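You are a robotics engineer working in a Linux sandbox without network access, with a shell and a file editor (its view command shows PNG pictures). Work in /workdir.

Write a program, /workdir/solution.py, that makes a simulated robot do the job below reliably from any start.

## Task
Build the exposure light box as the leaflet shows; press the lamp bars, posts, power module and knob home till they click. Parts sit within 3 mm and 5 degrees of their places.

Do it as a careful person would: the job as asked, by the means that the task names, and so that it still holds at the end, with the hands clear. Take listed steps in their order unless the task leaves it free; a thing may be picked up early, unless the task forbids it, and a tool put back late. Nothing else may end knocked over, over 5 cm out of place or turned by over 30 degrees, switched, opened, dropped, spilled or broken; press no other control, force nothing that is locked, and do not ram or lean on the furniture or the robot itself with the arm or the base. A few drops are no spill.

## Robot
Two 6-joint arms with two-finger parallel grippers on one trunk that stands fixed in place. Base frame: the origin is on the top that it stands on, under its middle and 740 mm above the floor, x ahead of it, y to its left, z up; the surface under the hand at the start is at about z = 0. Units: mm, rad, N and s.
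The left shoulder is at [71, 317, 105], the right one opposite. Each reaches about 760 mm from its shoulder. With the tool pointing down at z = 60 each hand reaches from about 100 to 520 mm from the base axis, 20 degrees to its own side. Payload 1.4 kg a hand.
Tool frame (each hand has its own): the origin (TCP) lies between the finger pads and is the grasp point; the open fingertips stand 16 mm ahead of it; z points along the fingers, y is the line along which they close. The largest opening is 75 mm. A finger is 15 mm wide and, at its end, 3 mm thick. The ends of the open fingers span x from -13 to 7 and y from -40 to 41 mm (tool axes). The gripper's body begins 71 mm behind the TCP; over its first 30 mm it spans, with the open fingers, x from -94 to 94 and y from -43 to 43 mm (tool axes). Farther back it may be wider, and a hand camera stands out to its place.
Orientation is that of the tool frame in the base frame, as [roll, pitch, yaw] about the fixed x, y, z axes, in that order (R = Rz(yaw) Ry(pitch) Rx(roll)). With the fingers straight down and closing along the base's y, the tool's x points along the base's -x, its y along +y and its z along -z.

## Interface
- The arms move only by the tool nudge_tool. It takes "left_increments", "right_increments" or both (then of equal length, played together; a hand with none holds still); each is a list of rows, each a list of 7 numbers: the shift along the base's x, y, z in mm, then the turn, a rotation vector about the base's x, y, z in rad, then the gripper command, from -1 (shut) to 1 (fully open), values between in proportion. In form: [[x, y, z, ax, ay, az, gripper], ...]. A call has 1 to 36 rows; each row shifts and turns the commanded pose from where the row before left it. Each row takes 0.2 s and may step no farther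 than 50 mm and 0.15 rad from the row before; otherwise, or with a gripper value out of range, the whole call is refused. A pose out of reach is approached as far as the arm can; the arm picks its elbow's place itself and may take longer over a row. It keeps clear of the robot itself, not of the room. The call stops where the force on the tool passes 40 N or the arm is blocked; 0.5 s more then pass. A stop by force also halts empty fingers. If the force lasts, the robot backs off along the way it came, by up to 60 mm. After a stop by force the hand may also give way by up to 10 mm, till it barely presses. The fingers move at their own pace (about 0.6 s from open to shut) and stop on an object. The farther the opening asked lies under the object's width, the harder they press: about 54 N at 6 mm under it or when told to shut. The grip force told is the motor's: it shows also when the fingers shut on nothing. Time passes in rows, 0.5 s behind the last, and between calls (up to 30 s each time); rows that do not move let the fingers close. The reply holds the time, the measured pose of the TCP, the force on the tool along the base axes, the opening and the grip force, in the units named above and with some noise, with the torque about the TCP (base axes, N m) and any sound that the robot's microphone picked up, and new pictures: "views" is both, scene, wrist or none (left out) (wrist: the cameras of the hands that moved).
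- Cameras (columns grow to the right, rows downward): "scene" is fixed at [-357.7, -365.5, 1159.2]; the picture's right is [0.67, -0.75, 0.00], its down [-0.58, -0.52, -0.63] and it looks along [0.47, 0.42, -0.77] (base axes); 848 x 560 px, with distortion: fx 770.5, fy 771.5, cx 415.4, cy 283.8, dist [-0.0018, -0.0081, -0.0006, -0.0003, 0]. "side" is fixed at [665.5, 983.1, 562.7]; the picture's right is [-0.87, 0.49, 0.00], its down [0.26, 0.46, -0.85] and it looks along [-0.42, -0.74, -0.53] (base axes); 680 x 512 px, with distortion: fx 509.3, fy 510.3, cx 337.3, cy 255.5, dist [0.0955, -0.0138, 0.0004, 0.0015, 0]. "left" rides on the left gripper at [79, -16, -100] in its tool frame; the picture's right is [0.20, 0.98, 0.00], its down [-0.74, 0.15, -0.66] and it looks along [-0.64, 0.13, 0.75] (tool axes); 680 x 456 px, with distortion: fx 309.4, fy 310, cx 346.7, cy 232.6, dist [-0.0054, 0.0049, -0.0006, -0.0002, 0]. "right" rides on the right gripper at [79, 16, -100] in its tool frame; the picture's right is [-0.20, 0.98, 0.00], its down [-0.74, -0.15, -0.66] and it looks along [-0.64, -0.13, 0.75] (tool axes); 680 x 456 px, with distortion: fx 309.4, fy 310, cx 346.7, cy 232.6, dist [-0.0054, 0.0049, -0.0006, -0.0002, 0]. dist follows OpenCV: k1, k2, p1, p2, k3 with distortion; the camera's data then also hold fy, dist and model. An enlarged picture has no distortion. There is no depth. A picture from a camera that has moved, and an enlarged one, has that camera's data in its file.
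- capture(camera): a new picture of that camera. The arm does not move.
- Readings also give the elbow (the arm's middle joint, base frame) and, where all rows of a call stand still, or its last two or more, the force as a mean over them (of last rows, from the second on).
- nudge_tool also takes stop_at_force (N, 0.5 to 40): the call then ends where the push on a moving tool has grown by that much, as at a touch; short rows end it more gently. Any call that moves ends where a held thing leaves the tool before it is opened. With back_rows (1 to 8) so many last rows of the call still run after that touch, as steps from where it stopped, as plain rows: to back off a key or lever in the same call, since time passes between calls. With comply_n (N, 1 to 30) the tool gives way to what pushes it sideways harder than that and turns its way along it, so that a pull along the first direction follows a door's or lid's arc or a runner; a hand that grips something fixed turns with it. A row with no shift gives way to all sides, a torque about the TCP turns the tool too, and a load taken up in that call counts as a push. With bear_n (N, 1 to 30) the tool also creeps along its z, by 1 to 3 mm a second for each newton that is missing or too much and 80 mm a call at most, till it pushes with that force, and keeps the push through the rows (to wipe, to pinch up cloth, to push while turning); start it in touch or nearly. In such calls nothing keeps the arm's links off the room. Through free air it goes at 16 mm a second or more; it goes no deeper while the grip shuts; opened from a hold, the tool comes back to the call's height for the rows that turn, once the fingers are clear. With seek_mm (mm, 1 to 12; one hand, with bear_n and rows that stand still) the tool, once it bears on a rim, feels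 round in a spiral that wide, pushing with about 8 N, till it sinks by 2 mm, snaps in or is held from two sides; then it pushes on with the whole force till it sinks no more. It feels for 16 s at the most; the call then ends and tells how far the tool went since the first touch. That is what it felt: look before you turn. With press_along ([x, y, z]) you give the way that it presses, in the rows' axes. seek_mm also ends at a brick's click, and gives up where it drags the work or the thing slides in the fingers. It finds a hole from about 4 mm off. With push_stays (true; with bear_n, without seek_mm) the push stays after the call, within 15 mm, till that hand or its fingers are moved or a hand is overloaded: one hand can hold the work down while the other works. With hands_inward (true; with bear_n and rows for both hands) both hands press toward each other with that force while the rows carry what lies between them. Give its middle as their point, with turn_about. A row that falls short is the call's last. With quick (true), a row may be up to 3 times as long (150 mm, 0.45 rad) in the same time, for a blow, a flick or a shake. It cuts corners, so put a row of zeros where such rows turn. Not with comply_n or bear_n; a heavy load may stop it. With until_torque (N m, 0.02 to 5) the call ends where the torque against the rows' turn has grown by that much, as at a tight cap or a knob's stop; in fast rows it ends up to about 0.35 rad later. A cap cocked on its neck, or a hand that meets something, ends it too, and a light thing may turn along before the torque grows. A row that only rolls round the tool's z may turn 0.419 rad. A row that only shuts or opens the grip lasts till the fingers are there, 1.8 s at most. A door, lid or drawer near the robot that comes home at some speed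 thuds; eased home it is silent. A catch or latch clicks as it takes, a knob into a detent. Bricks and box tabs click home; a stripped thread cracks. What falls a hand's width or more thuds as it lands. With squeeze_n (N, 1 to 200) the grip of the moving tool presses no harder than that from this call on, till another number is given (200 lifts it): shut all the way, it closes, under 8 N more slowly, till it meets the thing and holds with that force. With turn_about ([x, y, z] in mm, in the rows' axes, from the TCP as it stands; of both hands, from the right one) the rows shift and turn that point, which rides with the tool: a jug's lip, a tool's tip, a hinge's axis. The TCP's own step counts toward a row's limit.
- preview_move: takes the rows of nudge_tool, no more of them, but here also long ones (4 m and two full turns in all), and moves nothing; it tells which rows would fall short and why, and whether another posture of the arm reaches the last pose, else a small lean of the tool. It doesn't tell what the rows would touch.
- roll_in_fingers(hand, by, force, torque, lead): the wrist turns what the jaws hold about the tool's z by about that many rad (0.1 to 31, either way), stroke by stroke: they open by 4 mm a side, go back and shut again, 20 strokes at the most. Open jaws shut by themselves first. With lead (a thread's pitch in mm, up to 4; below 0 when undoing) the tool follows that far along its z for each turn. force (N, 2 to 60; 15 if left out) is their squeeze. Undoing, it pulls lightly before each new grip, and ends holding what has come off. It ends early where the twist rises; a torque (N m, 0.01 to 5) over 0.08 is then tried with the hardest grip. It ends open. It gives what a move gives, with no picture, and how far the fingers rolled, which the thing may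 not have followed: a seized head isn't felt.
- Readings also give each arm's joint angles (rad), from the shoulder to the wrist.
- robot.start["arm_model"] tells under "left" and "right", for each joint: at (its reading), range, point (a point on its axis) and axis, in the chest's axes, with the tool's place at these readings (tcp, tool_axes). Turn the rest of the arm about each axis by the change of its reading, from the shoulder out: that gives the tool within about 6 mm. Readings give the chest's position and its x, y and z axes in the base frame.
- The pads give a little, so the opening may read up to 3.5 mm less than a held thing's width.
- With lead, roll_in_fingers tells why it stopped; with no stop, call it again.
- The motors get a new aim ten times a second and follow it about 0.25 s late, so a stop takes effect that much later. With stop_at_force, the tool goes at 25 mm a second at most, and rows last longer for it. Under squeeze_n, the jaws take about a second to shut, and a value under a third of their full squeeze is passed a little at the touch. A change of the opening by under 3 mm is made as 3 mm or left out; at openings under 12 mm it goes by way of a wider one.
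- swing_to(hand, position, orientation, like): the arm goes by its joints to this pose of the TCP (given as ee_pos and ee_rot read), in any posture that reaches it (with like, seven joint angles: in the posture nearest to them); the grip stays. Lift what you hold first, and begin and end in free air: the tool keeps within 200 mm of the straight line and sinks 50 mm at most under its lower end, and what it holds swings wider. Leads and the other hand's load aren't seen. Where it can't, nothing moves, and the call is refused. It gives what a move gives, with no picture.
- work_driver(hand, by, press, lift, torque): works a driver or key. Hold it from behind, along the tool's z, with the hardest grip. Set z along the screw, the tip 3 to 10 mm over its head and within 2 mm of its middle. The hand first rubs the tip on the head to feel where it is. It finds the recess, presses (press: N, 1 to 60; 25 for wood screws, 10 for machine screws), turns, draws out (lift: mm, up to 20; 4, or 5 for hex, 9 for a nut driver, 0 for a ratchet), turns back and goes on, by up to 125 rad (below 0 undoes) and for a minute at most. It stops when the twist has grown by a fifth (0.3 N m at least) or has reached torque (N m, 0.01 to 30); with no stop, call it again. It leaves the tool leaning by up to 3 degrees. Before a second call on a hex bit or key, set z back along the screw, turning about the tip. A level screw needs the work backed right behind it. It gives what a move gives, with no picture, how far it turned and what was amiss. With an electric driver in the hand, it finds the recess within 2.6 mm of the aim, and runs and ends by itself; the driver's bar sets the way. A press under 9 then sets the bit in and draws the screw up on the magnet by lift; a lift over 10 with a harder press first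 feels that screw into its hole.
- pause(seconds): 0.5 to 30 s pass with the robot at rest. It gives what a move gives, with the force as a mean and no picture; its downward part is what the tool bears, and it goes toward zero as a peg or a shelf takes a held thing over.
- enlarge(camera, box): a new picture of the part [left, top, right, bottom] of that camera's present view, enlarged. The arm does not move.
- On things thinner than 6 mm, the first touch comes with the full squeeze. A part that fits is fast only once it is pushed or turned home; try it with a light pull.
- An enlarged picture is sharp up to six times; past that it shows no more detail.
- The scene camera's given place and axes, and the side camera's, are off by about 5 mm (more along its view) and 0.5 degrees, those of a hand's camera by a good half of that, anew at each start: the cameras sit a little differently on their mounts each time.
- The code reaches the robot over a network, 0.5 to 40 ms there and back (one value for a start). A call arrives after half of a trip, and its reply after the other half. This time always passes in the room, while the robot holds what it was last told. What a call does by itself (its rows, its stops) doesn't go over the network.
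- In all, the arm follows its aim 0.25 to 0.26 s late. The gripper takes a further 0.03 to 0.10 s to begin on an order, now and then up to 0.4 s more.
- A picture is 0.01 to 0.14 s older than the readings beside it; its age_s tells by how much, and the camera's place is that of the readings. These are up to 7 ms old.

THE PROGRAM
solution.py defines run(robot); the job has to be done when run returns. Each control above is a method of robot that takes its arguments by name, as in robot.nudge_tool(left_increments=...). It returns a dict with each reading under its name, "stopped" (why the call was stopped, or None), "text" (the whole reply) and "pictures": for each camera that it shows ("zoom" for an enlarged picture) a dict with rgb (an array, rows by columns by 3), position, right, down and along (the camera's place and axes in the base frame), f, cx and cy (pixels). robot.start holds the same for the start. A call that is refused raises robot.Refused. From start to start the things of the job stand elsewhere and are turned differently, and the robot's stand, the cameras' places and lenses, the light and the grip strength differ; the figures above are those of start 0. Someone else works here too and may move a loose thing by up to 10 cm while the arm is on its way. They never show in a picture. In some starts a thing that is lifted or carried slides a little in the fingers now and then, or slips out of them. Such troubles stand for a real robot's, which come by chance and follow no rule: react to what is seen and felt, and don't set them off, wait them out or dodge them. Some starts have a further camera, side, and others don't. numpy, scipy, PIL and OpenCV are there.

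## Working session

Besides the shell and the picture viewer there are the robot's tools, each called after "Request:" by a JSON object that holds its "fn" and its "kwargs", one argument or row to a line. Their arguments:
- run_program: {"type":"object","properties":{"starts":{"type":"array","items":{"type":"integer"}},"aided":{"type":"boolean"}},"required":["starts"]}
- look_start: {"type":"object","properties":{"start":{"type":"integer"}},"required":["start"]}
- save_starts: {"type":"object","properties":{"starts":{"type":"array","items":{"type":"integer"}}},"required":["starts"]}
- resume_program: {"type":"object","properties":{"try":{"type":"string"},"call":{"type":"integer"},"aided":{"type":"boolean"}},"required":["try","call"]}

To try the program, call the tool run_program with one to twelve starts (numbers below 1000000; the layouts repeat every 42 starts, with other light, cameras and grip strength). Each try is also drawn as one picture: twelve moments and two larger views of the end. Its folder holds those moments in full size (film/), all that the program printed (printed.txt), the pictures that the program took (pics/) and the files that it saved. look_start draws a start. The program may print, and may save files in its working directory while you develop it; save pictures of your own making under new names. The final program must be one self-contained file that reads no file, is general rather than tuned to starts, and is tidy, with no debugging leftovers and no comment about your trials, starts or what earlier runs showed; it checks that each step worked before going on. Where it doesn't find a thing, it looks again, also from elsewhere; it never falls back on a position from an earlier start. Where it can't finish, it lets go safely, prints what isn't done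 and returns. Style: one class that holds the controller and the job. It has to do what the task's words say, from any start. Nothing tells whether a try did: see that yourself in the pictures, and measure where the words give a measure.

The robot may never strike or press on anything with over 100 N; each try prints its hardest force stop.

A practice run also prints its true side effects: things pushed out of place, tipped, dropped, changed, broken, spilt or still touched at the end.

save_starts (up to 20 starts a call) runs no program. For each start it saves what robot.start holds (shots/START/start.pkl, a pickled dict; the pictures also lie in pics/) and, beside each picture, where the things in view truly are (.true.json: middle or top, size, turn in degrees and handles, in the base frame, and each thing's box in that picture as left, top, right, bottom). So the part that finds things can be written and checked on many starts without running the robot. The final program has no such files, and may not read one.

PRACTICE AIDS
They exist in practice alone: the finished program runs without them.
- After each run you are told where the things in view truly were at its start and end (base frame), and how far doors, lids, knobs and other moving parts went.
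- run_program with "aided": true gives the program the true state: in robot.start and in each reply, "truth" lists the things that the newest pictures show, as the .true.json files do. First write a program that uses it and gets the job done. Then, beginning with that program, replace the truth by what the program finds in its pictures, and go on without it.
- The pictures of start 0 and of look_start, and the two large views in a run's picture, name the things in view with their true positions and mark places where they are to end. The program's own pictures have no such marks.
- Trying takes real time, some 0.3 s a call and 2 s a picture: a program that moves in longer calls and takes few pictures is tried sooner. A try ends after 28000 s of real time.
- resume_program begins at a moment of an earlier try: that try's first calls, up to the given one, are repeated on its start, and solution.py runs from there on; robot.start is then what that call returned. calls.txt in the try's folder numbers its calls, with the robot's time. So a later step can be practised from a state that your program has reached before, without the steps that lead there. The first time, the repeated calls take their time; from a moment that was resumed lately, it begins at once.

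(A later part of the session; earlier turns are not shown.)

```bash
cd /workdir && cat src/q_handle.py src/r_fit.py src/s_job.py
```

```text
    # ------------------------------------------------------------ taking and putting

    def eased(self, arm, T):
        """The tool pose T, leant just so far that it is well within reach."""
        axis = unit(np.cross(T[:3, 3] - carry(arm.stand, ARM_FOOT[arm.name]), EZ))
        angles = np.array(sorted(np.linspace(-0.6, 0.6, 121), key=abs))
        options = np.array([turned(T, np.r_[0, 0, 0, axis * angle], carry(T, PAD)) for angle in angles])
        return options[np.argmax(np.minimum(self.solve(arm, options)[1], 0.015))]

    def rise(self, arm, height, pace=15):
        self.straight(arm, shifted(self.tool(arm), EZ * height), pace)

    def come_over(self, arm, T, height):
        """Brings the tool from anywhere to a height above a pose."""
        self.travel(arm, self.solve(arm, self.eased(arm, shifted(T, EZ * height)))[0])

    def inspect(self, arm, part, T):
        """Looks at a part closely from near the tool pose T, and corrects its pose. Tells whether it is still there."""
        sort, near = part.kind, self.solve(arm, self.eased(arm, shifted(T, EZ * 70)))[0]
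        points = carry(part.pose, skin(sort.hull, 30, 6))

        def worth(q, seen, sight):
            far = np.linalg.norm(sight.mean(1), axis=1)
            return seen.mean(1) ** 3 / np.maximum(far, 200) * np.exp(-np.linalg.norm(q - near, axis=1))

        self.post(arm, self.vantage(arm, points[::len(points) // 40 + 1], worth, 30, near, part)[0])
        shots, bodies = self.pictures([arm.name], points, 15), self.bodies(part)
        middle = carry(part.pose, sort.middle)
        axis = part.pose[:3, 0] if abs(part.pose[2, 2]) > 0.7 else unit(np.cross(part.pose[:3, 2], EZ))
        rolls = [at_rest(sort, turned(part.pose, np.r_[0, 0, 0, axis * k * np.pi / 2], middle)) for k in (1, 2, 3)]
        fits = [examine(sort.form, T, shots, bodies, CLOSELY) for T in [part.pose] + rolls * (len(sort.rests) == 4)]
        fit = max(fits, key=credit)
        trace('inspect', sort.name, [round(f.evidence) for f in fits], fit.share, fit.colour, fit.views, 'moved', told(motion(part.pose, fit.pose)), 'true', off(self, sort, fit.pose))
        if convincing(fit):
            part.pose, part.seen_by = fit.pose, arm
        return convincing(fit)

    def relocate(self, arm, part, T):
        """Looks at a part from near the tool pose T, and looks for it if it isn't there."""
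        if not self.inspect(arm, part, T):
            self.find(part)

    def widest(self, arm, part, q, least):
        """The opening, of some mm over the least, that keeps the fingers clear of all but the part."""
        room = lambda opening: min(self.clearance(arm, q[None], opening, self.bodies(part), alone=True)[0], 3)
        return max(np.minimum(least + np.arange(8, -1, -2), FULL_OPEN), key=room)

    def straddle(self, arm, part, T):
        """Brings the open fingers round a part to the tool pose T, corrected by a last look."""
        height, pad, trim = self.depth(part, T), carry(T, PAD), np.zeros(3)
        self.come_over(arm, T, height + 27)
        self.settle(arm, shifted(T, EZ * (height + 12)))
        fit = self.sight(arm, part)
        if not convincing(fit):
            raise RuntimeError(f'the {part.kind.name} is not where it was')
        seen = self.eye(arm.name) @ fit.seen[arm.name] if arm.name in fit.seen else fit.pose
        T = shifted(T, (carry(seen @ inv(part.pose), pad) - pad) * (1, 1, 0.5))
        for _ in range(4):
            self.settle(arm, shifted(T, trim + EZ * (height + 5)), (0.5,))
            self.straight(arm, shifted(T, trim), 6, force=0)
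            miss = carry(self.tool(arm), PAD) - carry(T, PAD)
            trace('at grasp', miss)
            if miss[2] < 5:
                return
            trim += np.r_[self.random.normal(size=2) * 0.7 - 0.4 * miss[:2].clip(-3, 3), 0]
            self.straight(arm, shifted(T, EZ * (height + 10)), rest=0, force=0)
        raise RuntimeError(f'the fingers do not get round the {part.kind.name}')

    def take(self, move):
        """Grips a part and lifts it. Fingers that meet a heavy one askew bear down, so as not to ride over it."""
        arm, part, twist = move.arm, move.take.part, move.take.twist
        T, part.seen_by = tools_at(move.take.pose, move.grasp[None], twist)[0], None
        opening = self.widest(arm, part, self.solve(arm, T)[0], opening_for(move.width, twist))
        self.fingers(arm, opening, 1)
        self.straddle(arm, part, T)
        if twist.any() and part.kind.heavy:
            self.bear(arm, 4)
        self.fingers(arm, 0, 6, squeeze_n=200)
        trace('shut', arm.opening, told(motion(T, self.tool(arm))))
        if arm.lead.any():
            self.bear(arm, 0)
        if not -4 < arm.opening - move.width < 2 + 20 * np.linalg.norm(twist):
            self.fingers(arm, opening, 4)
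            raise RuntimeError(f'the fingers missed the {part.kind.name}')
        arm.part, arm.source, arm.width, arm.grasp, self.in_work = part, move.take, move.width, move.grasp, part
        arm.hold = arm.lie = inv(move.grasp)
        if part.kind.heavy and (twist.any() or np.abs(carry(move.grasp, PAD)[:2]).min() > 1):
            arm.hold = inv(self.tool(arm)) @ move.take.pose
            return self.haul(arm)
        self.rise(arm, move.take.rise, 8)
        self.rise(arm, 25)
        self.sight_hold(arm)

    def haul(self, arm):
        """Slides a part that is too heavy for the grip on it to where it can be taken better, and lets go."""
        sort, tool, bodies = arm.part.kind, self.tool(arm), self.bodies(arm.part)[2:]
        slide = lambda d: np.array([turned(tool, d * share, carry(tool, PAD)) for share in np.linspace(0, 1, 10)])
        outline, grasps = skin(sort.hull, 12), (sort.turns[:, None] @ sort.grasps).reshape(-1, 4, 4)

        def cost(d):
            (q, room), poses = self.solve(arm, slide(d)), slide(d) @ arm.hold
            P = np.array([carry(T, outline) for T in poses])
            clear = self.clearance(arm, q, arm.opening, bodies), body_distance(P, 0, bodies, 5.0)
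            if (room[1:].min() < 0.015 or np.diff(ground(P).max(1)).max() > 0
                    or any(c.min() < min(c[0], 5) - 0.5 for c in clear)):
                return np.inf
            q, room = self.solve(arm, poses[-1] @ grasps)
            room = np.minimum(room, self.solve(arm, shifted(poses[-1], EZ * 25) @ grasps)[1]) - 0.05
            costs = np.tile(sort.costs, len(sort.turns)) + 0.15 / (room.clip(0) + 0.1) - 20 * room.clip(None, 0)
            few = np.argsort(costs)[:12]
            clear = self.clearance(arm, q[few], opening_for(arm.width), bodies, alone=True)
            return (costs[few] + 3 / clear.clip(0.5)).min() + abs(d[5])

        best = np.inf, np.zeros(6)
        for scale in np.geomspace(1.3, 0.2, 400):
            d = best[1] + scale * self.random.normal(size=6) * (50, 50, 0, 0, 0, 0.25)
            best = min(best, (cost(d), d), key=lambda option: option[0])
        trace('haul', told(best[1]), best[0])
        self.follow(arm, paced(arm.name, self.solve(arm, slide(best[1]))[0], 5), force=0.5)
        self.release(arm, at_rest(sort, self.tool(arm) @ arm.hold))

    def depth(self, part, T, out=EZ):
        """How far the fingertips of a tool at T have to go out of the way to be clear of a part."""
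        return ((carry(part.pose, part.kind.skin) - carry(T, PAD)) @ out).max() + 7

    def sight(self, arm, part, learn=False):
        """Measures the pose of a part from where the hands are, and may refit the arm there. Gives the fit."""
        self.send(arm, [arm.aim])
        shots = self.pictures(SIDE, carry(part.pose, part.kind.skin), 35)
        fit = examine(part.kind.form, part.pose, shots, self.bodies(part), CLOSELY)
        trace('sight', fit.share, fit.colour, fit.views, 'reg', [s.note for s in shots], 'moved', told(motion(part.pose, fit.pose)), 'sd', told(fit.doubt), 'true', off(self, part.kind, fit.pose))
        for shot in shots:
            if learn and shot.name == arm.name and shot.evidence > 40:
                self.refit(arm, shot.pose, shot.doubt @ shot.doubt.T, shot.spot)
        return fit

    def watch(self, arm, part):
        """Posts a free hand where its camera sees the part in the other hand, and from a new side."""
        points = carry(part.pose, skin(part.kind.hull[:1], 999))
        points = np.vstack([points + EZ * 3, points - EZ * 20])
        others = unit([points.mean(0) - self.eye(name)[:3, 3] for name in self.cameras if name != arm.name])

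        def worth(q, seen, sight):
            far, line = np.linalg.norm(sight.mean(1), axis=1), unit(sight.mean(1))
            apart = np.linalg.norm(np.cross(line[:, None], others), axis=2).min(1)
            return seen.mean(1) ** 3 * np.minimum(apart, 0.5) * np.clip(-line[:, 2], 0, 0.55) / (abs(far - 380) + 600)

        self.post(arm, self.vantage(arm, points, worth, 55, of=part, alone=False)[0])

    def sight_hold(self, arm):
        """Measures where the held part is, and how it lies in the fingers."""
        part, fits = arm.part, []
        self.send(arm, [arm.aim])
        shots = self.pictures(SIDE, carry(part.pose, part.kind.skin), 45)
        mount = inv(self.tool(arm)) @ self.eye(arm.name)
        tool = next((shot.pose @ inv(mount) for shot in shots if shot.name == arm.name), self.tool(arm))
        grasp = arm.lie @ arm.grasp @ pose(PAD)
        square = np.r_[-EY * grasp[:3, 3], np.cross(grasp[:3, 1], EY) * (not part.kind.heavy)]
        guess = tool @ turned(arm.lie, square, grasp[:3, 3])
        askew = min(0.00025 * np.ptp(part.kind.skin[:, 1:], axis=0).max(), 0.02)
        for slide in (1.5, 4, 9):
            spread = (slide, 0.7, slide, askew, 0.022 * slide, min(2 * askew, 0.015))
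            fits.append(examine(part.kind.form, guess, shots, self.bodies(part), spread, tool @ pose(PAD), arm.name))
            if fits[-1].share > 0.85:
                break
        fit = max(fits, key=lambda fit: fit.amount * (fit.share - 0.25))
        trace('hold', arm.opening, [round(f.share, 2) for f in fits], fit.colour, fit.views, 'reg', [s.note for s in shots], 'moved', told(motion(part.pose, fit.pose)), 'sd', told(fit.doubt), 'true', off(self, part.kind, fit.pose))
        if not convincing(fit, held=True):
            raise RuntimeError(f'the {part.kind.name} is not made out in the fingers')
        part.pose, arm.hold = fit.pose, inv(self.tool(arm)) @ fit.pose
        arm.lie = mount @ fit.seen[arm.name] if arm.name in fit.seen else arm.hold

    def release(self, arm, T):
        """Opens the fingers and draws them up along their faces, off the part, which stays at pose T."""
        self.bear(arm, 0)
        part, arm.part = arm.part, None
        part.pose = T
        self.fingers(arm, self.widest(arm, part, self.joints(arm), opening_for(arm.width)), 4, squeeze_n=200)
        tool = self.tool(arm)
        out = unit(EZ - tool[:3, 1] * tool[2, 1])
        self.straight(arm, shifted(tool, out * (self.depth(part, tool, out) + 5)), 8)
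        self.rise(arm, 25)

    def put_down(self, arm, stop):
        """Sets the held part down on the table."""
        part, T = arm.part, stop.pose @ inv(arm.hold)
        self.come_over(arm, T, 25)
        self.settle(arm, shifted(T, EZ * 8), (1,))
        self.straight(arm, shifted(T, -EZ * 2), 4, force=0)
        self.release(arm, at_rest(part.kind, part.pose))

    # ------------------------------------------------------------ fitting

    def hover(self, arm, stop):
        """Holds the part just over its seat, and measures it there till it is where it was taken to be."""
        part = arm.part
        for _ in range(3):
            self.settle(arm, shifted(stop.pose, EZ * HOVER) @ inv(arm.hold), (0.7, 0.4))
            before = part.pose
            self.sight_hold(arm)
            if np.abs(carry(before, part.kind.sole) - carry(part.pose, part.kind.sole)).max() < 1.5:
                break

    def enter(self, arm, stop, loose):
        """Sets the held part lightly on the mouth of its seat, again and again till it sinks in.

        A loose grip lets a part that has to come aslant lie flat there.
        """
        part, sort, trim, seen = arm.part, arm.part.kind, np.zeros(3), 0
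        sunk = lambda: (carry(stop.pose, sort.sole) - carry(part.pose, sort.sole))[:, 2].min()
        self.come_over(arm, stop.pose @ inv(arm.hold), 25)
        self.watch(self.other(arm), part)
        self.sight_hold(arm)
        for attempt in range(10):
            if attempt >= seen:
                self.hover(arm, stop)
                seen = attempt + 4 * (sort.clicks and not loose)
            aim = shifted(stop.pose, np.r_[self.random.normal(size=2) * 0.1 * attempt, 0])
            T = shifted(aim, trim) @ inv(arm.hold)
            self.settle(arm, shifted(T, EZ * HOVER), (0.3,))
            self.straight(arm, shifted(T, -EZ * (sort.bite + 3)), 3, force=0)
            trim += 0.3 * np.clip(aim[:3, 3] - part.pose[:3, 3], -2, 2) * (1, 1, 0)
            trace('land', attempt, told(motion(stop.pose, part.pose)), sunk(), arm.force)
            if loose:
                self.fingers(arm, 0, squeeze_n=4)
                self.follow(arm, [true_joints(arm.goal, arm.error)] * 4, force=2.5)
                trace('  loose', told(motion(stop.pose, part.pose)), sunk())
            elif not sort.clicks:
                self.sight_hold(arm)
                trace('  seen', told(motion(stop.pose, part.pose)), sunk())
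            if sunk() > sort.bite:
                return
            if loose:
                self.bear(arm, 0)
                self.fingers(arm, 0, squeeze_n=200)
            self.straight(arm, shifted(T, EZ * (HOVER + 6 * (not sort.clicks))), 10, rest=0, force=0)
        raise RuntimeError(f'the {sort.name} does not go into its seat')

    def lower(self, arm, seat, force):
        """Takes a part that has entered its seat down to the bottom; once it is well in, with a light grip."""
        part = arm.part
        begin, way = pose(part.pose[:3, 3], seat[:3, :3]) @ inv(arm.hold), part.pose[2, 3] - seat[2, 3] + 1
        for top, bottom in ((0, 18), (18, way)) if way > 20 else ((0, way),):
            if top:
                self.fingers(arm, 0, squeeze_n=5)
            depths = np.linspace(top, bottom, int(abs(bottom - top) / 8) + 2)
            q = self.solve(arm, np.array([self.eased(arm, shifted(begin, -EZ * d)) for d in depths]))[0]
            self.follow(arm, paced(arm.name, [q[0] if top else self.joints(arm), *q], 5), force=force)
            trace('lowered', told(motion(seat, part.pose)), arm.force, arm.opening)
        if part.pose[2, 3] - seat[2, 3] > 20:
            self.bear(arm, 0)
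            raise RuntimeError(f'the {part.kind.name} sticks on its way down')

    def press(self, arm):
        """Pushes down ever harder, as far as the arm can, till a click is heard. Tells whether it was."""
        q = self.joints(arm)
        for force in np.unique(np.minimum(np.arange(8, 37, 4), 0.31 / np.abs(press_lead(q)).max())):
            if 'snap' in self.heard:
                break
            try:
                self.follow(arm, [q] * 3, rest=2, force=force)
            except RuntimeError as trouble:
                print(f'Pressing no harder: {trouble}')
                break
            trace('  press', force, told(motion(self.tool(arm, q), self.tool(arm))), arm.force, self.heard)
        self.follow(arm, [q] * 5, force=1)
        return 'snap' in self.heard

    def centre(self, arm, seat):
        """Sets a part that has play in its seat down anew till it lies in the middle."""
        trim = np.zeros(3)
        for _ in range(5):
            miss = (arm.part.pose - seat)[:3, 3] * (1, 1, 0)
            trace('centre', miss)
            if np.linalg.norm(miss) < 0.8:
                break
            trim -= 0.6 * miss.clip(-2, 2)
            T = shifted(seat, trim) @ inv(arm.hold)
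            self.straight(arm, shifted(T, EZ * 4), 3, rest=0, force=0)
            self.straight(arm, shifted(T, -EZ * 1.5), 3, force=0)

    def tamp(self, part):
        """Presses a part that lies in its seat home with shut fingertips. Tells whether it clicked."""
        top = carry(part.pose, EZ * part.kind.skin[:, 2].max())
        leans = self.random.normal(size=(3000, 3)) * (0.2, 0.2, 0)
        spins = about(2, self.random.uniform(-np.pi, np.pi, len(leans))) @ rot(EY * np.pi)
        tools = np.array([pose(top - R @ TIP, R) for R in Rotation.from_rotvec(leans).as_matrix() @ spins])

        def best(arm):
            q, room = self.solve(arm, tools)
            cost = 0.15 / (room.clip(-0.09) + 0.1) + 4 * (leans ** 2).sum(1) + 100 * np.abs(press_lead(q)).max(1)
            few = np.argsort(cost)[:100]
            cost = cost[few] + 3 / self.clearance(arm, q[few], 0, self.bodies(part), alone=True).clip(0.01)
            return cost.min(), arm, tools[few[cost.argmin()]]

        _, arm, T = min(map(best, self.arms.values()), key=lambda option: option[0])
        self.fingers(arm, 0, 4)
        self.come_over(arm, T, 25)
        self.settle(arm, shifted(T, EZ * 8))
        self.straight(arm, shifted(T, -EZ * 3), 3, force=0)
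        trace('tamp', arm.name, told(motion(T, self.tool(arm))), np.degrees(np.arccos(-T[2, 2])))
        clicked = self.press(arm)
        self.bear(arm, 0)
        self.rise(arm, 30, 8)
        return clicked

    def insert(self, arm, stop):
        """Fits the held part into its seat, lets go, and checks that it sits there."""
        part, sort, self.heard = arm.part, arm.part.kind, ''
        loose = sort.clicks and stop.pose[2, 2] < np.cos(0.05)
        self.enter(arm, stop, loose)
        if sort.floats:
            self.lower(arm, stop.seat, 0)
            self.centre(arm, stop.seat)
        elif not loose:
            self.lower(arm, stop.seat, 1)
            if sort.clicks:
                self.press(arm)
        self.release(arm, stop.seat)
        fit, clicked = self.sight(arm, part, learn=True), 'snap' in self.heard
        trace('SEATED', sort.name, clicked, told(motion(stop.seat, fit.pose)))
        if convincing(fit):
            part.pose = fit.pose
        elif not clicked:
            self.rise(arm, sort.entry)
            self.relocate(arm, part, self.tool(arm))
        miss = carry(part.pose, sort.skin) - carry(stop.seat, sort.skin)
        if sort.clicks:
            home = clicked or (np.abs(miss) < (2.5, 2.5, sort.entry + 2)).all() and self.tamp(part)
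        else:
            home = np.abs(miss).max() < 3.5 and np.linalg.norm(miss.mean(0) * (1, 1, 0.7)) < 2.4
        if not home:
            raise RuntimeError(f'the {sort.name} did not go home')
        part.pose = part.seat = stop.seat

    # ------------------------------------------------------------ the job

    def advance(self, sort, seat):
        """Does the next thing that brings a part to the seat."""
        holder = next((arm for arm in self.arms.values() if arm.part), None)
        lost = next((part for part in self.parts if part.pose is None and part.kind is sort), None)
        if lost and not holder:
            return self.find(lost)
        move = self.plan(sort, seat, holder)
        if move is None:
            if holder:
                self.put_down(holder, holder.source)
            else:
                for part in [part for part in self.parts if part.kind is sort and part.seat is None]:
                    self.find(part)
            raise RuntimeError(f'no arm can bring a {sort.name} to its place')
        T = (move.take or move.put).pose @ move.grasp
        try:
            if holder:
                (self.put_down if move.put.place else self.insert)(holder, move.put)
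            elif move.take.part.seen_by is move.arm:
                self.take(move)
            else:
                self.relocate(move.arm, move.take.part, T)
        except RuntimeError:
            move.arm.setbacks.append(T)
            raise

    def recover(self):
        """Brings the hands into free air after a mishap."""
        for arm in self.arms.values():
            self.send(arm, [arm.aim] * 3, squeeze_n=200)
            if arm.part and arm.opening < 0.4 * arm.width:
                part, arm.part = arm.part, None
                part.pose = at_rest(part.kind, part.pose)
            if self.tool(arm)[2, 3] < 170:
                self.rise(arm, 40)

    def filled(self, sort, seat):
        return any(p.kind is sort and p.seat is not None and np.allclose(p.seat[:, 3], seat[:, 3]) for p in self.parts)

    def fill(self, sort, seat):
        for _ in range(20):
            if self.filled(sort, seat):
                return
            checkpoint(self)
            self.advance(sort, seat)
        raise RuntimeError(f'a {sort.name} gets no nearer to its place')

    def persist(self, tries, step, *details):
        """Does a step, over again after each mishap. Tells whether it got done."""
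        for mishaps in range(tries):
            try:
                if mishaps:
                    self.recover()
                step(*details)
                return True
            except (RuntimeError, ValueError, self.robot.Refused) as trouble:
                print(f'Mishap: {trouble}')
                trace('MISHAP', repr(trouble) if isinstance(trouble, RuntimeError) else __import__('traceback').format_exc())
        return False

    def withdraw(self):
        """Puts back what the hands still hold, and takes them clear of the work."""
        self.recover()
        for arm in self.arms.values():
            if arm.part:
                self.put_down(arm, arm.source)
        for arm in sorted(self.arms.values(), key=lambda arm: -self.tool(arm)[2, 3]):
            self.travel(arm, parked(arm.name))

    def build(self):
        """Does the whole job in the leaflet's order, and tells what is left undone."""
        steps = [(sort, seat) for sort in self.kinds for seat in sort.seats]
        ready = self.persist(2, self.find_plate) and self.persist(3, self.survey)
        while ready and steps and self.persist(6, self.fill, *steps[0]):
            steps.pop(0)
            for arm in self.arms.values():
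                arm.setbacks.clear()
        if not self.persist(3, self.withdraw):
            print('The hands could not be taken clear.')
        print('Not fitted: ' + ', '.join(sort.name for sort, _ in steps) if steps else 'The light box is built.')
```

```bash
cd /workdir && cat mk.sh e9.py rec.py ed.py final.py tq.sh tr.sh t55.py; cat lib.py
```

```text
#!/bin/bash
# mk.sh main.py  -> dev build with recorder
cd /workdir; cat src/_head.py src/[a-y]*.py $1 rec.py > solution.py; python3 -m py_compile solution.py


def run(robot):
    if robot.start['t']>5:
        r,n=open('/workdir/resume.txt').read().split(); b=restore(robot,r,int(n)); b.absorb(robot.start)
        LightBoxBuilder.find_plate=LightBoxBuilder.survey=lambda b:None
    else:
        b=LightBoxBuilder(robot); s=LightBoxBuilder.survey; LightBoxBuilder.survey=lambda b:(s(b),tie_truth(b))
    b.build()


# ---- development recorder
import pickle as _pickle, time as _time, traceback as _tb
_R=None
np.set_printoptions(precision=2,suppress=True,linewidth=220)
_tf=open('trace.txt','w')
import re as _re
def trace(*a):
    print(_re.sub(r'np.(?:float|int)64\((.*?)\)',r'\1',f'[{_R.n-1} t{_R.t:.0f}] '+' '.join(str(round(float(v),2) if isinstance(v,(float,np.floating)) else v) for v in a)).replace(', ',' ').replace("'",'').replace('-0.0 ','0 ').replace(' 0.0 ',' 0 '),file=_tf,flush=True)
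class _Rec:
    def __init__(s, robot):
        s.r=robot; s.start=robot.start; s.Refused=robot.Refused; s.n=0; s.t=0; s.truth=None; s.seen={}; s.f=open('log.pkl','wb'); s.put('start',{},robot.start,0)
    def put(s,name,kw,r,dt):
        if isinstance(r,dict):
            s.t=r.get('t',s.t); s.truth=r.get('truth') or s.truth; s.last=r; s.seen.update({(t['name'],*t['centre']):t for t in s.truth or []})
            r=dict(r); r['pictures']={k:dict(p,rgb=cv2.imencode('.jpg',np.ascontiguousarray(p['rgb'][...,::-1]),[1,97,cv2.IMWRITE_JPEG_SAMPLING_FACTOR,cv2.IMWRITE_JPEG_SAMPLING_FACTOR_444])[1]) for k,p in (r.get('pictures') or {}).items()}
        _pickle.dump((s.n,name,kw,r,dt),s.f); s.f.flush(); s.n+=1
    def __getattr__(s,name):
        def call(**kw):
            t=_time.time(); r=getattr(s.r,name)(**kw); s.put(name,kw,r,_time.time()-t); return r
        return call
_run=run
def run(robot):
    global _R
    _R=_Rec(robot); _run(_R)

def told(d): return (np.asarray(d)*[1,1,1,57.3,57.3,57.3]).round(1).tolist()
def off(b,sort,T):
    """estimate minus truth (middle xyz, yaw), and true tilt"""
    th=[t for t in (_R.truth or []) if t['name']==sort.name]
    if not th or not hasattr(b,'K'): return ''
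    mid=sort.middle.copy(); mid[2]=th[0]['size'][2]/2; c=carry(T,mid)
    t=min(th,key=lambda t:np.linalg.norm(c-carry(b.K,t['centre']))); n=360/len(sort.turns)
    return (c-carry(b.K,t['centre'])).round(1).tolist(), round(float((np.degrees(heading(T)-heading(b.K))-t['yaw']+n/2)%n-n/2),1), t['tilt']
def tie_truth(b):
    A=[];B=[]
    for t in _R.seen.values():
        c=carry(b.arms['left'].stand,t['centre']); P=[carry(p.pose,p.kind.middle) for p in b.parts if p.kind.name==t['name'] and p.pose is not None]
        p=min(P,key=lambda p:np.linalg.norm(p-c)) if P else c+99
        if np.linalg.norm(p-c)<26: A.append(t['centre'][0]+1j*t['centre'][1]); B.append(p[0]+1j*p[1])
    if len(A)>3:
        A,B=np.array(A),np.array(B); w=np.ones(len(A))
        for _ in range(8):
            a,c=np.average(A,weights=w),np.average(B,weights=w); y=np.angle((w*(B-c)*(A-a).conj()).sum()); o=c-a*np.exp(1j*y); w=1/(1+abs(A*np.exp(1j*y)+o-B)**2)
        b.K=flat(o.real,o.imag,0,y)
def checkpoint(b):
    d={k:v for k,v in vars(b).items() if k not in('robot','plate','kinds')}
    kinds=[p.kind for p in b.parts]
    for p in b.parts: p.kind=Record(name=p.kind.name)
    d['cameras']={k:Record(**{a:v for a,v in vars(c).items() if a not in('image','gx','gy')}) for k,c in b.cameras.items()}
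    import gzip
    _pickle.dump(d,gzip.open(f'state_{_R.n-1}.gz','wb',1)); trace('CP')
    for p,k in zip(b.parts,kinds): p.kind=k
def restore(robot,run,n):
    import gzip
    b=LightBoxBuilder.__new__(LightBoxBuilder); vars(b).update(_pickle.load(gzip.open(f'/workdir/runs/{run}/state_{n}.gz'))); b.robot=robot; _R.n=n+1
    b.plate,b.kinds=plate_shape(),kit_kinds()
    for p in b.parts: p.kind=next(k for k in b.kinds if k.name==p.kind.name)
    if 'sightings' in vars(b):
        for a in b.arms.values():
            own=[s for s in b.sightings if s.arm is a]; a.sightings=own[:-1]; read,a.read=a.read,own[-1].read; a.error=np.zeros(24)
            b.refit(a,own[-1].eye,np.zeros((6,6)),np.zeros(3)); a.read=read
        del b.sightings
    vars(b).setdefault('in_work',None)
    for a in b.arms.values():
        vars(a).setdefault('setbacks',[]); vars(a).setdefault('astray',False)
        if a.part and not hasattr(a,'grasp'): a.grasp=inv(a.hold)
        if a.part and not hasattr(a,'lie'): a.lie=a.hold; a.pinch=carry(inv(a.hold),PAD)*(1,0,1)
    for p in b.parts:
        if p.seat is not None and p.kind.clicks: p.pose[2,3]=p.seat[2,3]=p.kind.seats[0][2,3]
    return b
import glob
def sub(name,*pairs):
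    p=glob.glob(f'/workdir/src/{name}*.py')[0] if not name.endswith('.py') else '/workdir/'+name
    s=open(p).read()
    for a,b in zip(pairs[::2],pairs[1::2]):
        assert s.count(a)==1,(s.count(a),a)
        s=s.replace(a,b)
    open(p,'w').write(s)
def method(name,meth,text):
    """replace a whole def (method or function)"""
    import re
    p=glob.glob(f'/workdir/src/{name}*.py')[0]; s=open(p).read()
    m=re.search(r'^( *)def %s\(.*?(?=\n+(?:\1(?:def |# ---|@)|\S)|\n*\Z)'%meth,s,re.S|re.M); assert m,meth
    open(p,'w').write(s[:m.start()]+text.strip('\n')+s[m.end():])
# writes the clean solution.py
import glob,re,ast
s=''.join(open(f).read() for f in ['/workdir/src/_head.py']+sorted(glob.glob('/workdir/src/[a-y]*.py')))
s=''.join(l for l in s.splitlines(True) if not re.match(r'\s*(trace|checkpoint)\(',l) and not l.rstrip().endswith('# DEV'))
s+='\n\ndef run(robot):\n    LightBoxBuilder(robot).build()\n'
ast.parse(s); open('/workdir/solution.py','w').write(s); print(len(s.splitlines()),'lines; long:',[i+1 for i,l in enumerate(s.splitlines()) if len(l)>120])
#!/bin/bash
# tq.sh RUN [from [to]] : short trace
./tr.sh "$@" | grep -vE "^\[[0-9]+ t[0-9]+\] (sight|scan|left|right|scene|side|at grasp|lowered)" | sed -E 's/ t[0-9]+\]/]/; s/np.int64//g; s/\.0\b//g' | cut -c1-${W:-175}
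#!/bin/bash
# tr.sh RUN [from [to]] : condensed trace
python3 - "$@" <<'P'
import sys,re
r=sys.argv[1]; lo=int(sys.argv[2]) if len(sys.argv)>2 else 0; hi=int(sys.argv[3]) if len(sys.argv)>3 else 1e9
for l in open(f'/workdir/runs/{r}/trace.txt'):
    m=re.match(r'\[(\d+) ',l)
    if not m or not lo<=int(m[1])<=hi or l.strip().endswith('CP') or ' press ' in l: continue
    l=re.sub(r'\((\w)\w+ (\d+) ([\d.]+) \[.*?\]\)',r'\1\2:\3',l); l=re.sub(r' reg \[.*?\] moved',' moved',l); l=re.sub(r' sd \[.*?\]','',l)
    print(l.strip().replace('0.','.')[:200] if 0 else re.sub(r'(?<![\d])0\.','.',l.strip())[:200])
P
from lib import *
import time,sys
def test(run,lo,hi,cp,name,half=(200,200),middle=None,all=False):
    b,S=shots_between(run,lo,hi,cp); t=time.time(); sort=next(k for k in b.kinds if k.name==name)
    P=[p for p in b.parts if p.kind is sort] if all else [b.in_work]
    if middle is None: middle=P[0].pose[:2,3]
    bodies=b.bodies(*P); F=rummage(sort,S,bodies,middle,half,np.random.default_rng(0)); trace(run,name,len(S),'shots',time.time()-t)
    for sc,T in F[:len(P)+2]:
        f=examine(sort.form,T,S,bodies,CLOSELY); trace('  ',sc,carry(T,sort.middle).round(),T[2,:3],off(b,sort,T),'fit',f.share,f.colour,round(f.evidence),off(b,sort,f.pose))
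if __name__=='__main__':
    test('026_start46',405,411,400,'corner post'); test('026_start46',413,420,400,'corner post')
    test('026_start44',880,887,834,'long wall',middle=(0,80)); test('026_start44',889,896,834,'long wall',middle=(0,80))
    test('026_start44',897,921,834,'long wall',(720,380),(0,-130))
    test('026_start70',188,196,182,'lamp bar')
    test('026_start51',4,60,60,'lamp bar',(720,380),(0,-130),True)
import glob
_src=''.join(open(f).read() for f in ['/workdir/src/_head.py']+sorted(glob.glob('/workdir/src/[a-y]*.py')))
open('/tmp/all.py','w').write(_src); exec(compile(_src,'/tmp/all.py','exec'))
np.set_printoptions(precision=2,suppress=True,linewidth=170)
import pickle, json, os
def load(run):
    d=f'/workdir/runs/{run}' if os.path.isdir(f'/workdir/runs/{run}') else sorted(glob.glob(f'/workdir/runs/{run}*'))[-1]
    out=[]
    with open(d+'/log.pkl','rb') as f:
        while True:
            try: out.append(pickle.load(f))
            except Exception: break
    return out
def dec(p):
    return dict(p,rgb=np.ascontiguousarray(cv2.imdecode(p['rgb'],1)[...,::-1])) if p['rgb'].ndim<3 else p
def overlay(shot, items, scale=2, crop=None):
    im=np.clip(shot.image[...,::-1],0,255).astype(np.uint8).copy()
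    im[shot.hidden>0]=(im[shot.hidden>0]*0.75+np.array([50,0,0])).astype(np.uint8)
    im=cv2.resize(im,None,fx=scale,fy=scale,interpolation=cv2.INTER_CUBIC)
    for k,(form,idx,T) in enumerate(items):
        if len(idx)<2: continue
        uv,n=drawn(shot,form,idx,T); t,_,q,_=match_edges(shot,form,idx,T,1.7)
        for p,tt,qq in zip(uv,t,q):
            c=(0,255,0) if qq>0.15 and np.linalg.norm(p-tt)<1.2 else (0,0,255)
            cv2.circle(im,tuple(int(round(v)) for v in ((p+.5)*scale-.5)*8),8,c,-1,cv2.LINE_AA,3)
    if crop is not None: im=im[int(crop[1]*scale):int(crop[3]*scale),int(crop[0]*scale):int(crop[2]*scale)]
    return im
def readT(r,h): return pose(r[h+'_ee_pos'],Rotation.from_euler('xyz',r[h+'_ee_rot']).as_matrix())
from mont import mont
def bundle(builder, p0, items, iters=4, reach=3, fixed=(), quiet=False):
    """items: list of [shot, T_cam_obj, bodies(in object frame)]"""
    p=dict(p0); names=[k for k in p if k not in fixed]
    for it in range(iters):
        form=builder(**p); dforms=[builder(**{**p,k:p[k]+1e-4}) for k in names]
        H=np.eye(len(names))*1e-2; g=np.zeros(len(names))
        for item in items:
            shot,T,bodies=item; shot.pose=inv(T); idx=showing(shot,form,np.eye(4),bodies)
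            if len(idx)<10: continue
            x,_,s=fit_edges([(shot,form,idx,lambda x:nudged(T,x))],[10]*3+[.02]*3,(reach,reach)); T=item[1]=nudged(T,x)
            t,n,q,room=match_edges(shot,form,idx,T,reach)
            f=lambda F,TT:((project(shot,carry(TT,F.points[idx]))-t)*n).sum(1)
            r=f(form,T); w=q*room/(1+(r/(reach/2))**2)**2
            A=np.stack([(f(F,T)-r)/1e-4 for F in dforms],1); B=np.stack([(f(form,nudged(T,d))-r)/1e-4 for d in np.eye(6)*1e-4],1)
            A=A-B@np.linalg.solve(B.T@(B*w[:,None])+1e-6*np.eye(6),B.T@(A*w[:,None]))
            H+=A.T@(A*w[:,None]); g+=A.T@(w*r)
        d=-np.linalg.solve(H,g); sd=np.sqrt(np.diag(inv(H)))
        for k,dd in zip(names,d): p[k]+=dd
    if not quiet: print({k:f'{p[k]:.2f}+-{s:.2f}' for k,s in zip(names,sd)})
    return p
def true_kit(things):
    P=np.array([t['centre'][:2] for t in things if t['name']=='corner post']); Wl=np.array([t['centre'][:2] for t in things if 'wall' in t['name']])
    a,b=np.array([394.5,-94]),np.array([-289.5,-160]); d=P.mean(0)-Wl.mean(0)
    yaw=np.arctan2(d[1],d[0])-np.arctan2(*(a-b)[::-1]); o=(P.mean(0)+Wl.mean(0))/2-rot(EZ*yaw)[:2,:2]@((a+b)/2)
    return flat(*o,0,yaw)
def shots(s):
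    return pickle.load(open(f'/workdir/shots/{s}/start.pkl','rb')), json.load(open(f'/workdir/shots/{s}/pics/000_scene.true.json'))['things']
import re
def trace(*a): print(re.sub(r'np.(?:float|int)64\((.*?)\)',r'\1',' '.join(str(round(float(v),2) if isinstance(v,(float,np.floating)) else v) for v in a)).replace(', ',' ').replace("'",'').replace('-0.0 ','0 ').replace(' 0.0 ',' 0 '))
def builder(start):
    return LightBoxBuilder(Record(start=start))
def fat(d):
    s=Record(**d); s.image=cv2.imdecode(d['image'],-1).astype(np.float32)/200; s.hidden=cv2.imdecode(d['hidden'],-1)
    s.doubt=HAND_DOUBT if s.name in SIDE else FIXED_DOUBT
    s.gx=cv2.Sobel(s.image,cv2.CV_32F,1,0,scale=0.125); s.gy=cv2.Sobel(s.image,cv2.CV_32F,0,1,scale=0.125); return s
def survey(s,run='011'):
    S=pickle.load(open(f'/workdir/runs/{run}_start{s}/survey.pkl','rb')); return S,[fat(d) for d in S['shots']]
def all_things(s):
    out={}
    for f in glob.glob(f'/workdir/shots/{s}/pics/*.true.json'):
        for t in json.load(open(f))['things']: out[(t['name'],*t['centre'])]=t
    return list(out.values())
def truth_pose(t,sort,K):
    R=rot(EZ*(np.radians(t['yaw'])+heading(K)))@(rot(EX*np.pi/2) if 45<t['tilt']<135 else np.eye(3))
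    mid=sort.middle.copy(); mid[2]=t['size'][2]/2
    T=pose(carry(K,t['centre'])-R@mid,R)
    return laid(sort,T) if 2<t['tilt']<45 else T
def sym_gap(k,A,B):
    d=carry(B,k.middle)-carry(A,k.middle); a=min((motion(A@t,B)[3:] for t in k.turns),key=np.linalg.norm); return np.r_[d,np.degrees(a)].round(1)
def crop_overlay(shot,form,T,bodies=(),size=480,pad=12,dots=True):
    C=inv(shot.pose)@T; uv=project(shot,carry(C,form.points)); c=(uv.min(0)+uv.max(0))/2; h=np.ptp(uv,axis=0).max()/2+pad
    h=min(h,340); k=size/(2*h)
    M=np.array([[k,0,-(c[0]-h)*k],[0,k,-(c[1]-h)*k]])
    src=np.clip((np.clip(shot.image[...,::-1],0,255)/255)**0.75*255,0,255).astype(np.uint8)
    im=cv2.warpAffine(src,M,(size,size),flags=cv2.INTER_CUBIC)
    idx=showing(shot,form,T,bodies)
    if len(idx)>1 and dots:
        p,n=drawn(shot,form,idx,C); sl=max(1.2,0.4*fineness(shot,T[:3,3])); t,q,_=match_edges(shot,form,idx,C,sl+.5)
        for a,tt,qq in zip(p,t,q):
            cv2.circle(im,tuple(int(round(v)) for v in (M@np.r_[a,1])*8),8,(0,255,0) if qq>0.12 and abs(tt)<sl else (0,0,255),-1,cv2.LINE_AA,3)
    return im
def grid(ims,cols,out='m1.png'):
    ims=list(ims); ims+=[ims[0]*0]*(-len(ims)%cols); cv2.imwrite('/workdir/'+out,np.vstack([np.hstack(ims[i:i+cols]) for i in range(0,len(ims),cols)]))
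def surveyed(s,run='011'):
    S,sh=survey(s,run); st,_=shots(s); b=builder(st); b.stand=S['stand']
    for k,a in S['arms'].items(): vars(b.arms[k]).update(a)
    b.fixtures=[(np.eye(4), np.array([box])) for box in (TABLE, MAT, BACK_WALL, PLATE)] + [LEAFLET]
    return b,sh
def ideal(s):
    st,_=shots(s); th=all_things(s); b=builder(st); b.stand=K=inv(true_kit(th)); kinds={k.name:k for k in b.kinds}
    for a in b.arms.values(): a.stand=K; a.read=parked(a.name)
    b.fixtures=[(np.eye(4), np.array([box])) for box in (TABLE, MAT, BACK_WALL, PLATE)] + [LEAFLET]
    for (f,boxes,m),at in zip(kit_racks(b.kinds),((-289.5,-160,9),(394.5,-94,9))): b.fixtures.append((pose(at),boxes))
    for t in th: next(p for p in b.parts if p.kind.name==t['name'] and p.pose is None).pose=truth_pose(t,kinds[t['name']],K)
    return b

_logs={}; _pickle=pickle
def logged(run):
    if run not in _logs: _logs.clear(); _logs[run]={l[0]:l for l in load(run)}
    return _logs[run]
def kit_from_seats(b,L):
    A=[];B=[]
    for t in {(t['name'],*t['centre']):t for n in sorted(L)[-150:] for t in L[n][3].get('truth') or []}.values():
        k=next(k for k in b.kinds if k.name==t['name']); c=carry(b.K,t['centre'])
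        for s in k.seats:
            if k.clicks and np.linalg.norm(carry(s,k.middle)-c)<3.5: A.append(t['centre'][0]+1j*t['centre'][1]); B.append(s[0,3]+1j*s[1,3])
    if len(A)<5: return b.K
    A,B=np.array(A),np.array(B); y=np.angle(((B-B.mean())*(A-A.mean()).conj()).sum()); o=B.mean()-A.mean()*np.exp(1j*y); return flat(o.real,o.imag,0,y)
_rec=open('/workdir/rec.py').read(); exec(_rec[_rec.index('def told'):]); _R=Record(n=0,truth=None)
def replay(run,n):
    """builder as at picture call n (state from the checkpoint before); pictures come from the log"""
    L=logged(run); c=max(k for k in (int(f.split('_')[-1][:-3]) for f in glob.glob(f'/workdir/runs/{run}/state_*.gz')) if k<n)
    while L[n][1]!='nudge_tool': n-=1
    pics={}; m=n+1
    while m in L and L[m][1]!='nudge_tool': pics[L[m][2]['camera']]=dec(list(L[m][3]['pictures'].values())[0]); m+=1
    get=lambda camera,box=None: dict(pictures={'zoom':pics[camera],camera:pics[camera]})
    b=restore(Record(enlarge=get,capture=get,nudge_tool=lambda **k:L[n][3]),run,c); b.absorb(L[n][3]); _R.truth=[t for k in range(n,m) for t in L[k][3].get('truth') or []]
    if hasattr(b,'K'): b.K=kit_from_seats(b,L)
    b.pictures=lambda names,points,margin:b.__dict__.__setitem__('shots',[b.register(b.picture(k,points),points.mean(0)) for k in pics]) or b.shots
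    return b
def before(run,n): return max(k for k in (int(f.split('_')[-1][:-3]) for f in glob.glob(f'/workdir/runs/{run}/state_*.gz')) if k<n)
def cmds(run,h,lo,hi):
    L=logged(run); cp=before(run,lo); b=restore(None,run,cp); arm=b.arms[h]; T=tool_pose(h,arm.aim); trace(run,'made up',made_up(arm.error),'bias',arm.bias)
    for n in range(cp+1,hi+1):
        rows=L[n][2].get(h+'_increments')
        if rows:
            for r in rows: T=turned(T,np.array(r[:6]),T[:3,3])
            b.absorb(L[n][3]); f=lambda q:(q*1000).round().astype(int).tolist()
            if n>=lo: trace(n,len(rows),'cmd',f(solve_arm(h,T)[0]),'read',f(arm.read),'true',f(b.joints(arm)),'cmd-read',told(motion(arm.read_pose,T)),arm.force)
            if L[n][3]['stopped'] or any('out of reach' in k for k in L[n][3]): T=arm.read_pose
def shots_between(run,lo,hi,cp):
    L=logged(run); cur={}; get=lambda camera,box=None: dict(pictures={'zoom':cur['p'],camera:cur['p']})
    b=restore(Record(enlarge=get,capture=get),run,cp); out=[]; m=lo
    while L[m][1]!='nudge_tool': m-=1
    for n in range(m,hi+1):
        if L[n][1]=='nudge_tool': b.absorb(L[n][3])
        elif n>=lo and L[n][2]['camera'] in b.cameras: cur['p']=dec(list(L[n][3]['pictures'].values())[0]); out.append(b.picture(L[n][2]['camera'])); out[-1].n=n
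    _R.truth=list({(t['name'],*t['centre']):t for n in range(lo,hi+1) for t in L[n][3].get('truth') or []}.values())
    return b,out
```

```bash
cd /workdir && cat mock.py t28.py pv.py; ls runs; nproc; free -g
```

```text
# kinematic dry run of the job flow (no physics, no vision): python3 mock.py START
import sys,lib
from lib import *
s=int(sys.argv[1]); b=ideal(s); lines=[]
lib.trace=lambda *a: lines.append(a); lib.told=lambda d:d; lib.off=lambda *a:''; lib.checkpoint=lambda b:0
class M:
    Refused=ValueError
    def __init__(m): m.T={h:tool_pose(h,parked(h)) for h in SIDE}; m.o={h:11. for h in SIDE}; m.t=0; m.n=0; m.w=0
    def nudge_tool(m,**k):
        r=dict(stopped=None,text='',heard='snap'); m.n+=1
        for h in SIDE:
            for row in k.get(h+'_increments',[]):
                m.T[h]=turned(m.T[h],np.array(row[:6]),m.T[h][:3,3]); m.o[h]=(row[6]+1)*37.5 if row[6]>-1 else m.w-1; m.t+=.2
            q=solve_arm(h,m.T[h])[0]; g=-SIDE[h]
            r.update({h+'_ee_pos':m.T[h][:3,3],h+'_ee_rot':Rotation.from_matrix(m.T[h][:3,:3]).as_euler('xyz'),h+'_ft_force':[0,0,0],h+'_ft_torque':[0,0,0],h+'_opening':m.o[h],h+'_finger_force':50,
                      h+'_joint angles':[g*q[0],q[1],0,q[2]+np.pi/2,q[3],-g*q[4]+np.pi/2,g*q[5]]})
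        m.t+=.5; return r
b.robot=m=M(); b.absorb(m.nudge_tool())
for a in b.arms.values(): a.aim=a.goal=a.read
plan=b.plan
def p(*a,**k):
    r=plan(*a,**k); m.w=r.width if r else m.w; return r
b.bear=lambda *a,**k:0
b.find_plate=b.survey=lambda:0; b.plan=p; b.pictures=lambda *a,**k:[]
lib.examine=lambda form,T,*a,**k:Record(pose=T,share=1,colour=1,amount=500,doubt=np.zeros(6),views=[],seen={},evidence=100+100*any(T is p.pose for p in b.parts))
import time; t=time.time()
for k in b.kinds[:int(os.environ.get('FROM',0))]:
    for p_,seat in zip([p_ for p_ in b.parts if p_.kind is k],k.seats): p_.pose=p_.seat=seat
_t=trace
lib.trace=lambda *a: (lines.append(a), a[0] in sys.argv[2:] and _t(round(time.time()-t),*a))
try: b.build()
except BaseException:
    for l in lines[-4:]: print(*l)
    raise
print(s,'ok',m.n,'calls',round(m.t),'s; cpu',round(time.time()-t),sum(l[0]=='travel:' for l in lines),'detours')
from lib import *
import sys,time,lib
def tr(*a):
    if V or a[2]>(5.5 if 'long' not in a[1] else 8): print(' ',a[1],round(a[2],1),' | '.join(f'{h[0]} {p[0]:.0f},{p[1]:.0f} lean{l} c{c} p{u}' for h,p,l,c,u in a[3]))
lib.trace=tr; V=len(sys.argv)==2
for s in map(int,sys.argv[1:]):
    b=ideal(s); t=time.time(); print(s,[carry(b.stand,f).round()[:2] for f in ARM_FOOT.values()])
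    for k in b.kinds:
        for seat in k.seats:
            try:
                for _ in range(5):
                    m=b.plan(k,seat)
                    if not m: raise RuntimeError(k.name)
                    p=m.take.part
                    if m.put.place==0: p.pose=p.seat=seat; break
                    T=m.put.pose
                    if m.put.put==7: T=min((tilted(k,T,T[:3,0],r) for r in(-.55,.55)),key=lambda T:-np.abs(T[2,:3]).max()); T=shifted(T,-2*EZ)
                    p.pose=T
            except RuntimeError as e:
                print('  !!',e); p=next(p for p in b.parts if p.kind is k and p.seat is None); p.pose=p.seat=seat
    print('  time',round(time.time()-t))
# pv.py RUN cols width call call ... : montage of the pictures of these calls
import sys
from lib import *
L={l[0]:l for l in load(sys.argv[1])}; ims=[]; w=int(sys.argv[3])
for a in sys.argv[4:]:
    lo,hi=(a.split('-')*2)[:2]
    for n in range(int(lo),int(hi)+1):
        for k,p in L[n][3]['pictures'].items():
            im=cv2.resize(dec(p)['rgb'][...,::-1],(w,w*2//3),interpolation=cv2.INTER_AREA); im=((im/255.)**0.7*255).astype(np.uint8)
            cv2.putText(im,f"{n} {L[n][2].get('camera')}",(4,16),0,.55,(0,255,255),1); ims.append(im)
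grid(ims,int(sys.argv[2]))
001_start0
004_start0
005_start12
005_start14
005_start16
005_start2
005_start28
006_start0
009_start0
010_start0
010_start11
010_start14
010_start2
010_start21
010_start28
011_start0
011_start11
011_start14
011_start2
011_start23
011_start28
012_start3
013_start3
014_start3
015_start3
016_start3
017_start3
018_start3
018_start5
019_start3
019_start5
020_start5
021_start0
021_start1
021_start14
021_start2
022_start0
023_start0
023_start10
023_start11
023_start12
023_start13
023_start15
023_start2
023_start4
023_start6
023_start7
023_start8
023_start9
024_start11
025_start44
025_start46
025_start53
025_start59
025_start64
025_start70
026_start44
026_start46
026_start50
026_start51
026_start58
026_start70
2
               total        used        free      shared  buff/cache   available
Mem:               3           0           2           0           0           3
Swap:              0           0           0
```

```bash
cd /workdir && python3 mock.py 28 MISHAP && ./mk.sh e9.py && du -sh runs && df -h /workdir | tail -1
```

```text
The light box is built.
28 ok 457 calls 838 s; cpu 43 8 detours
6.6G	runs
/dev/vda        252G  8.3G   73G  11% /
```

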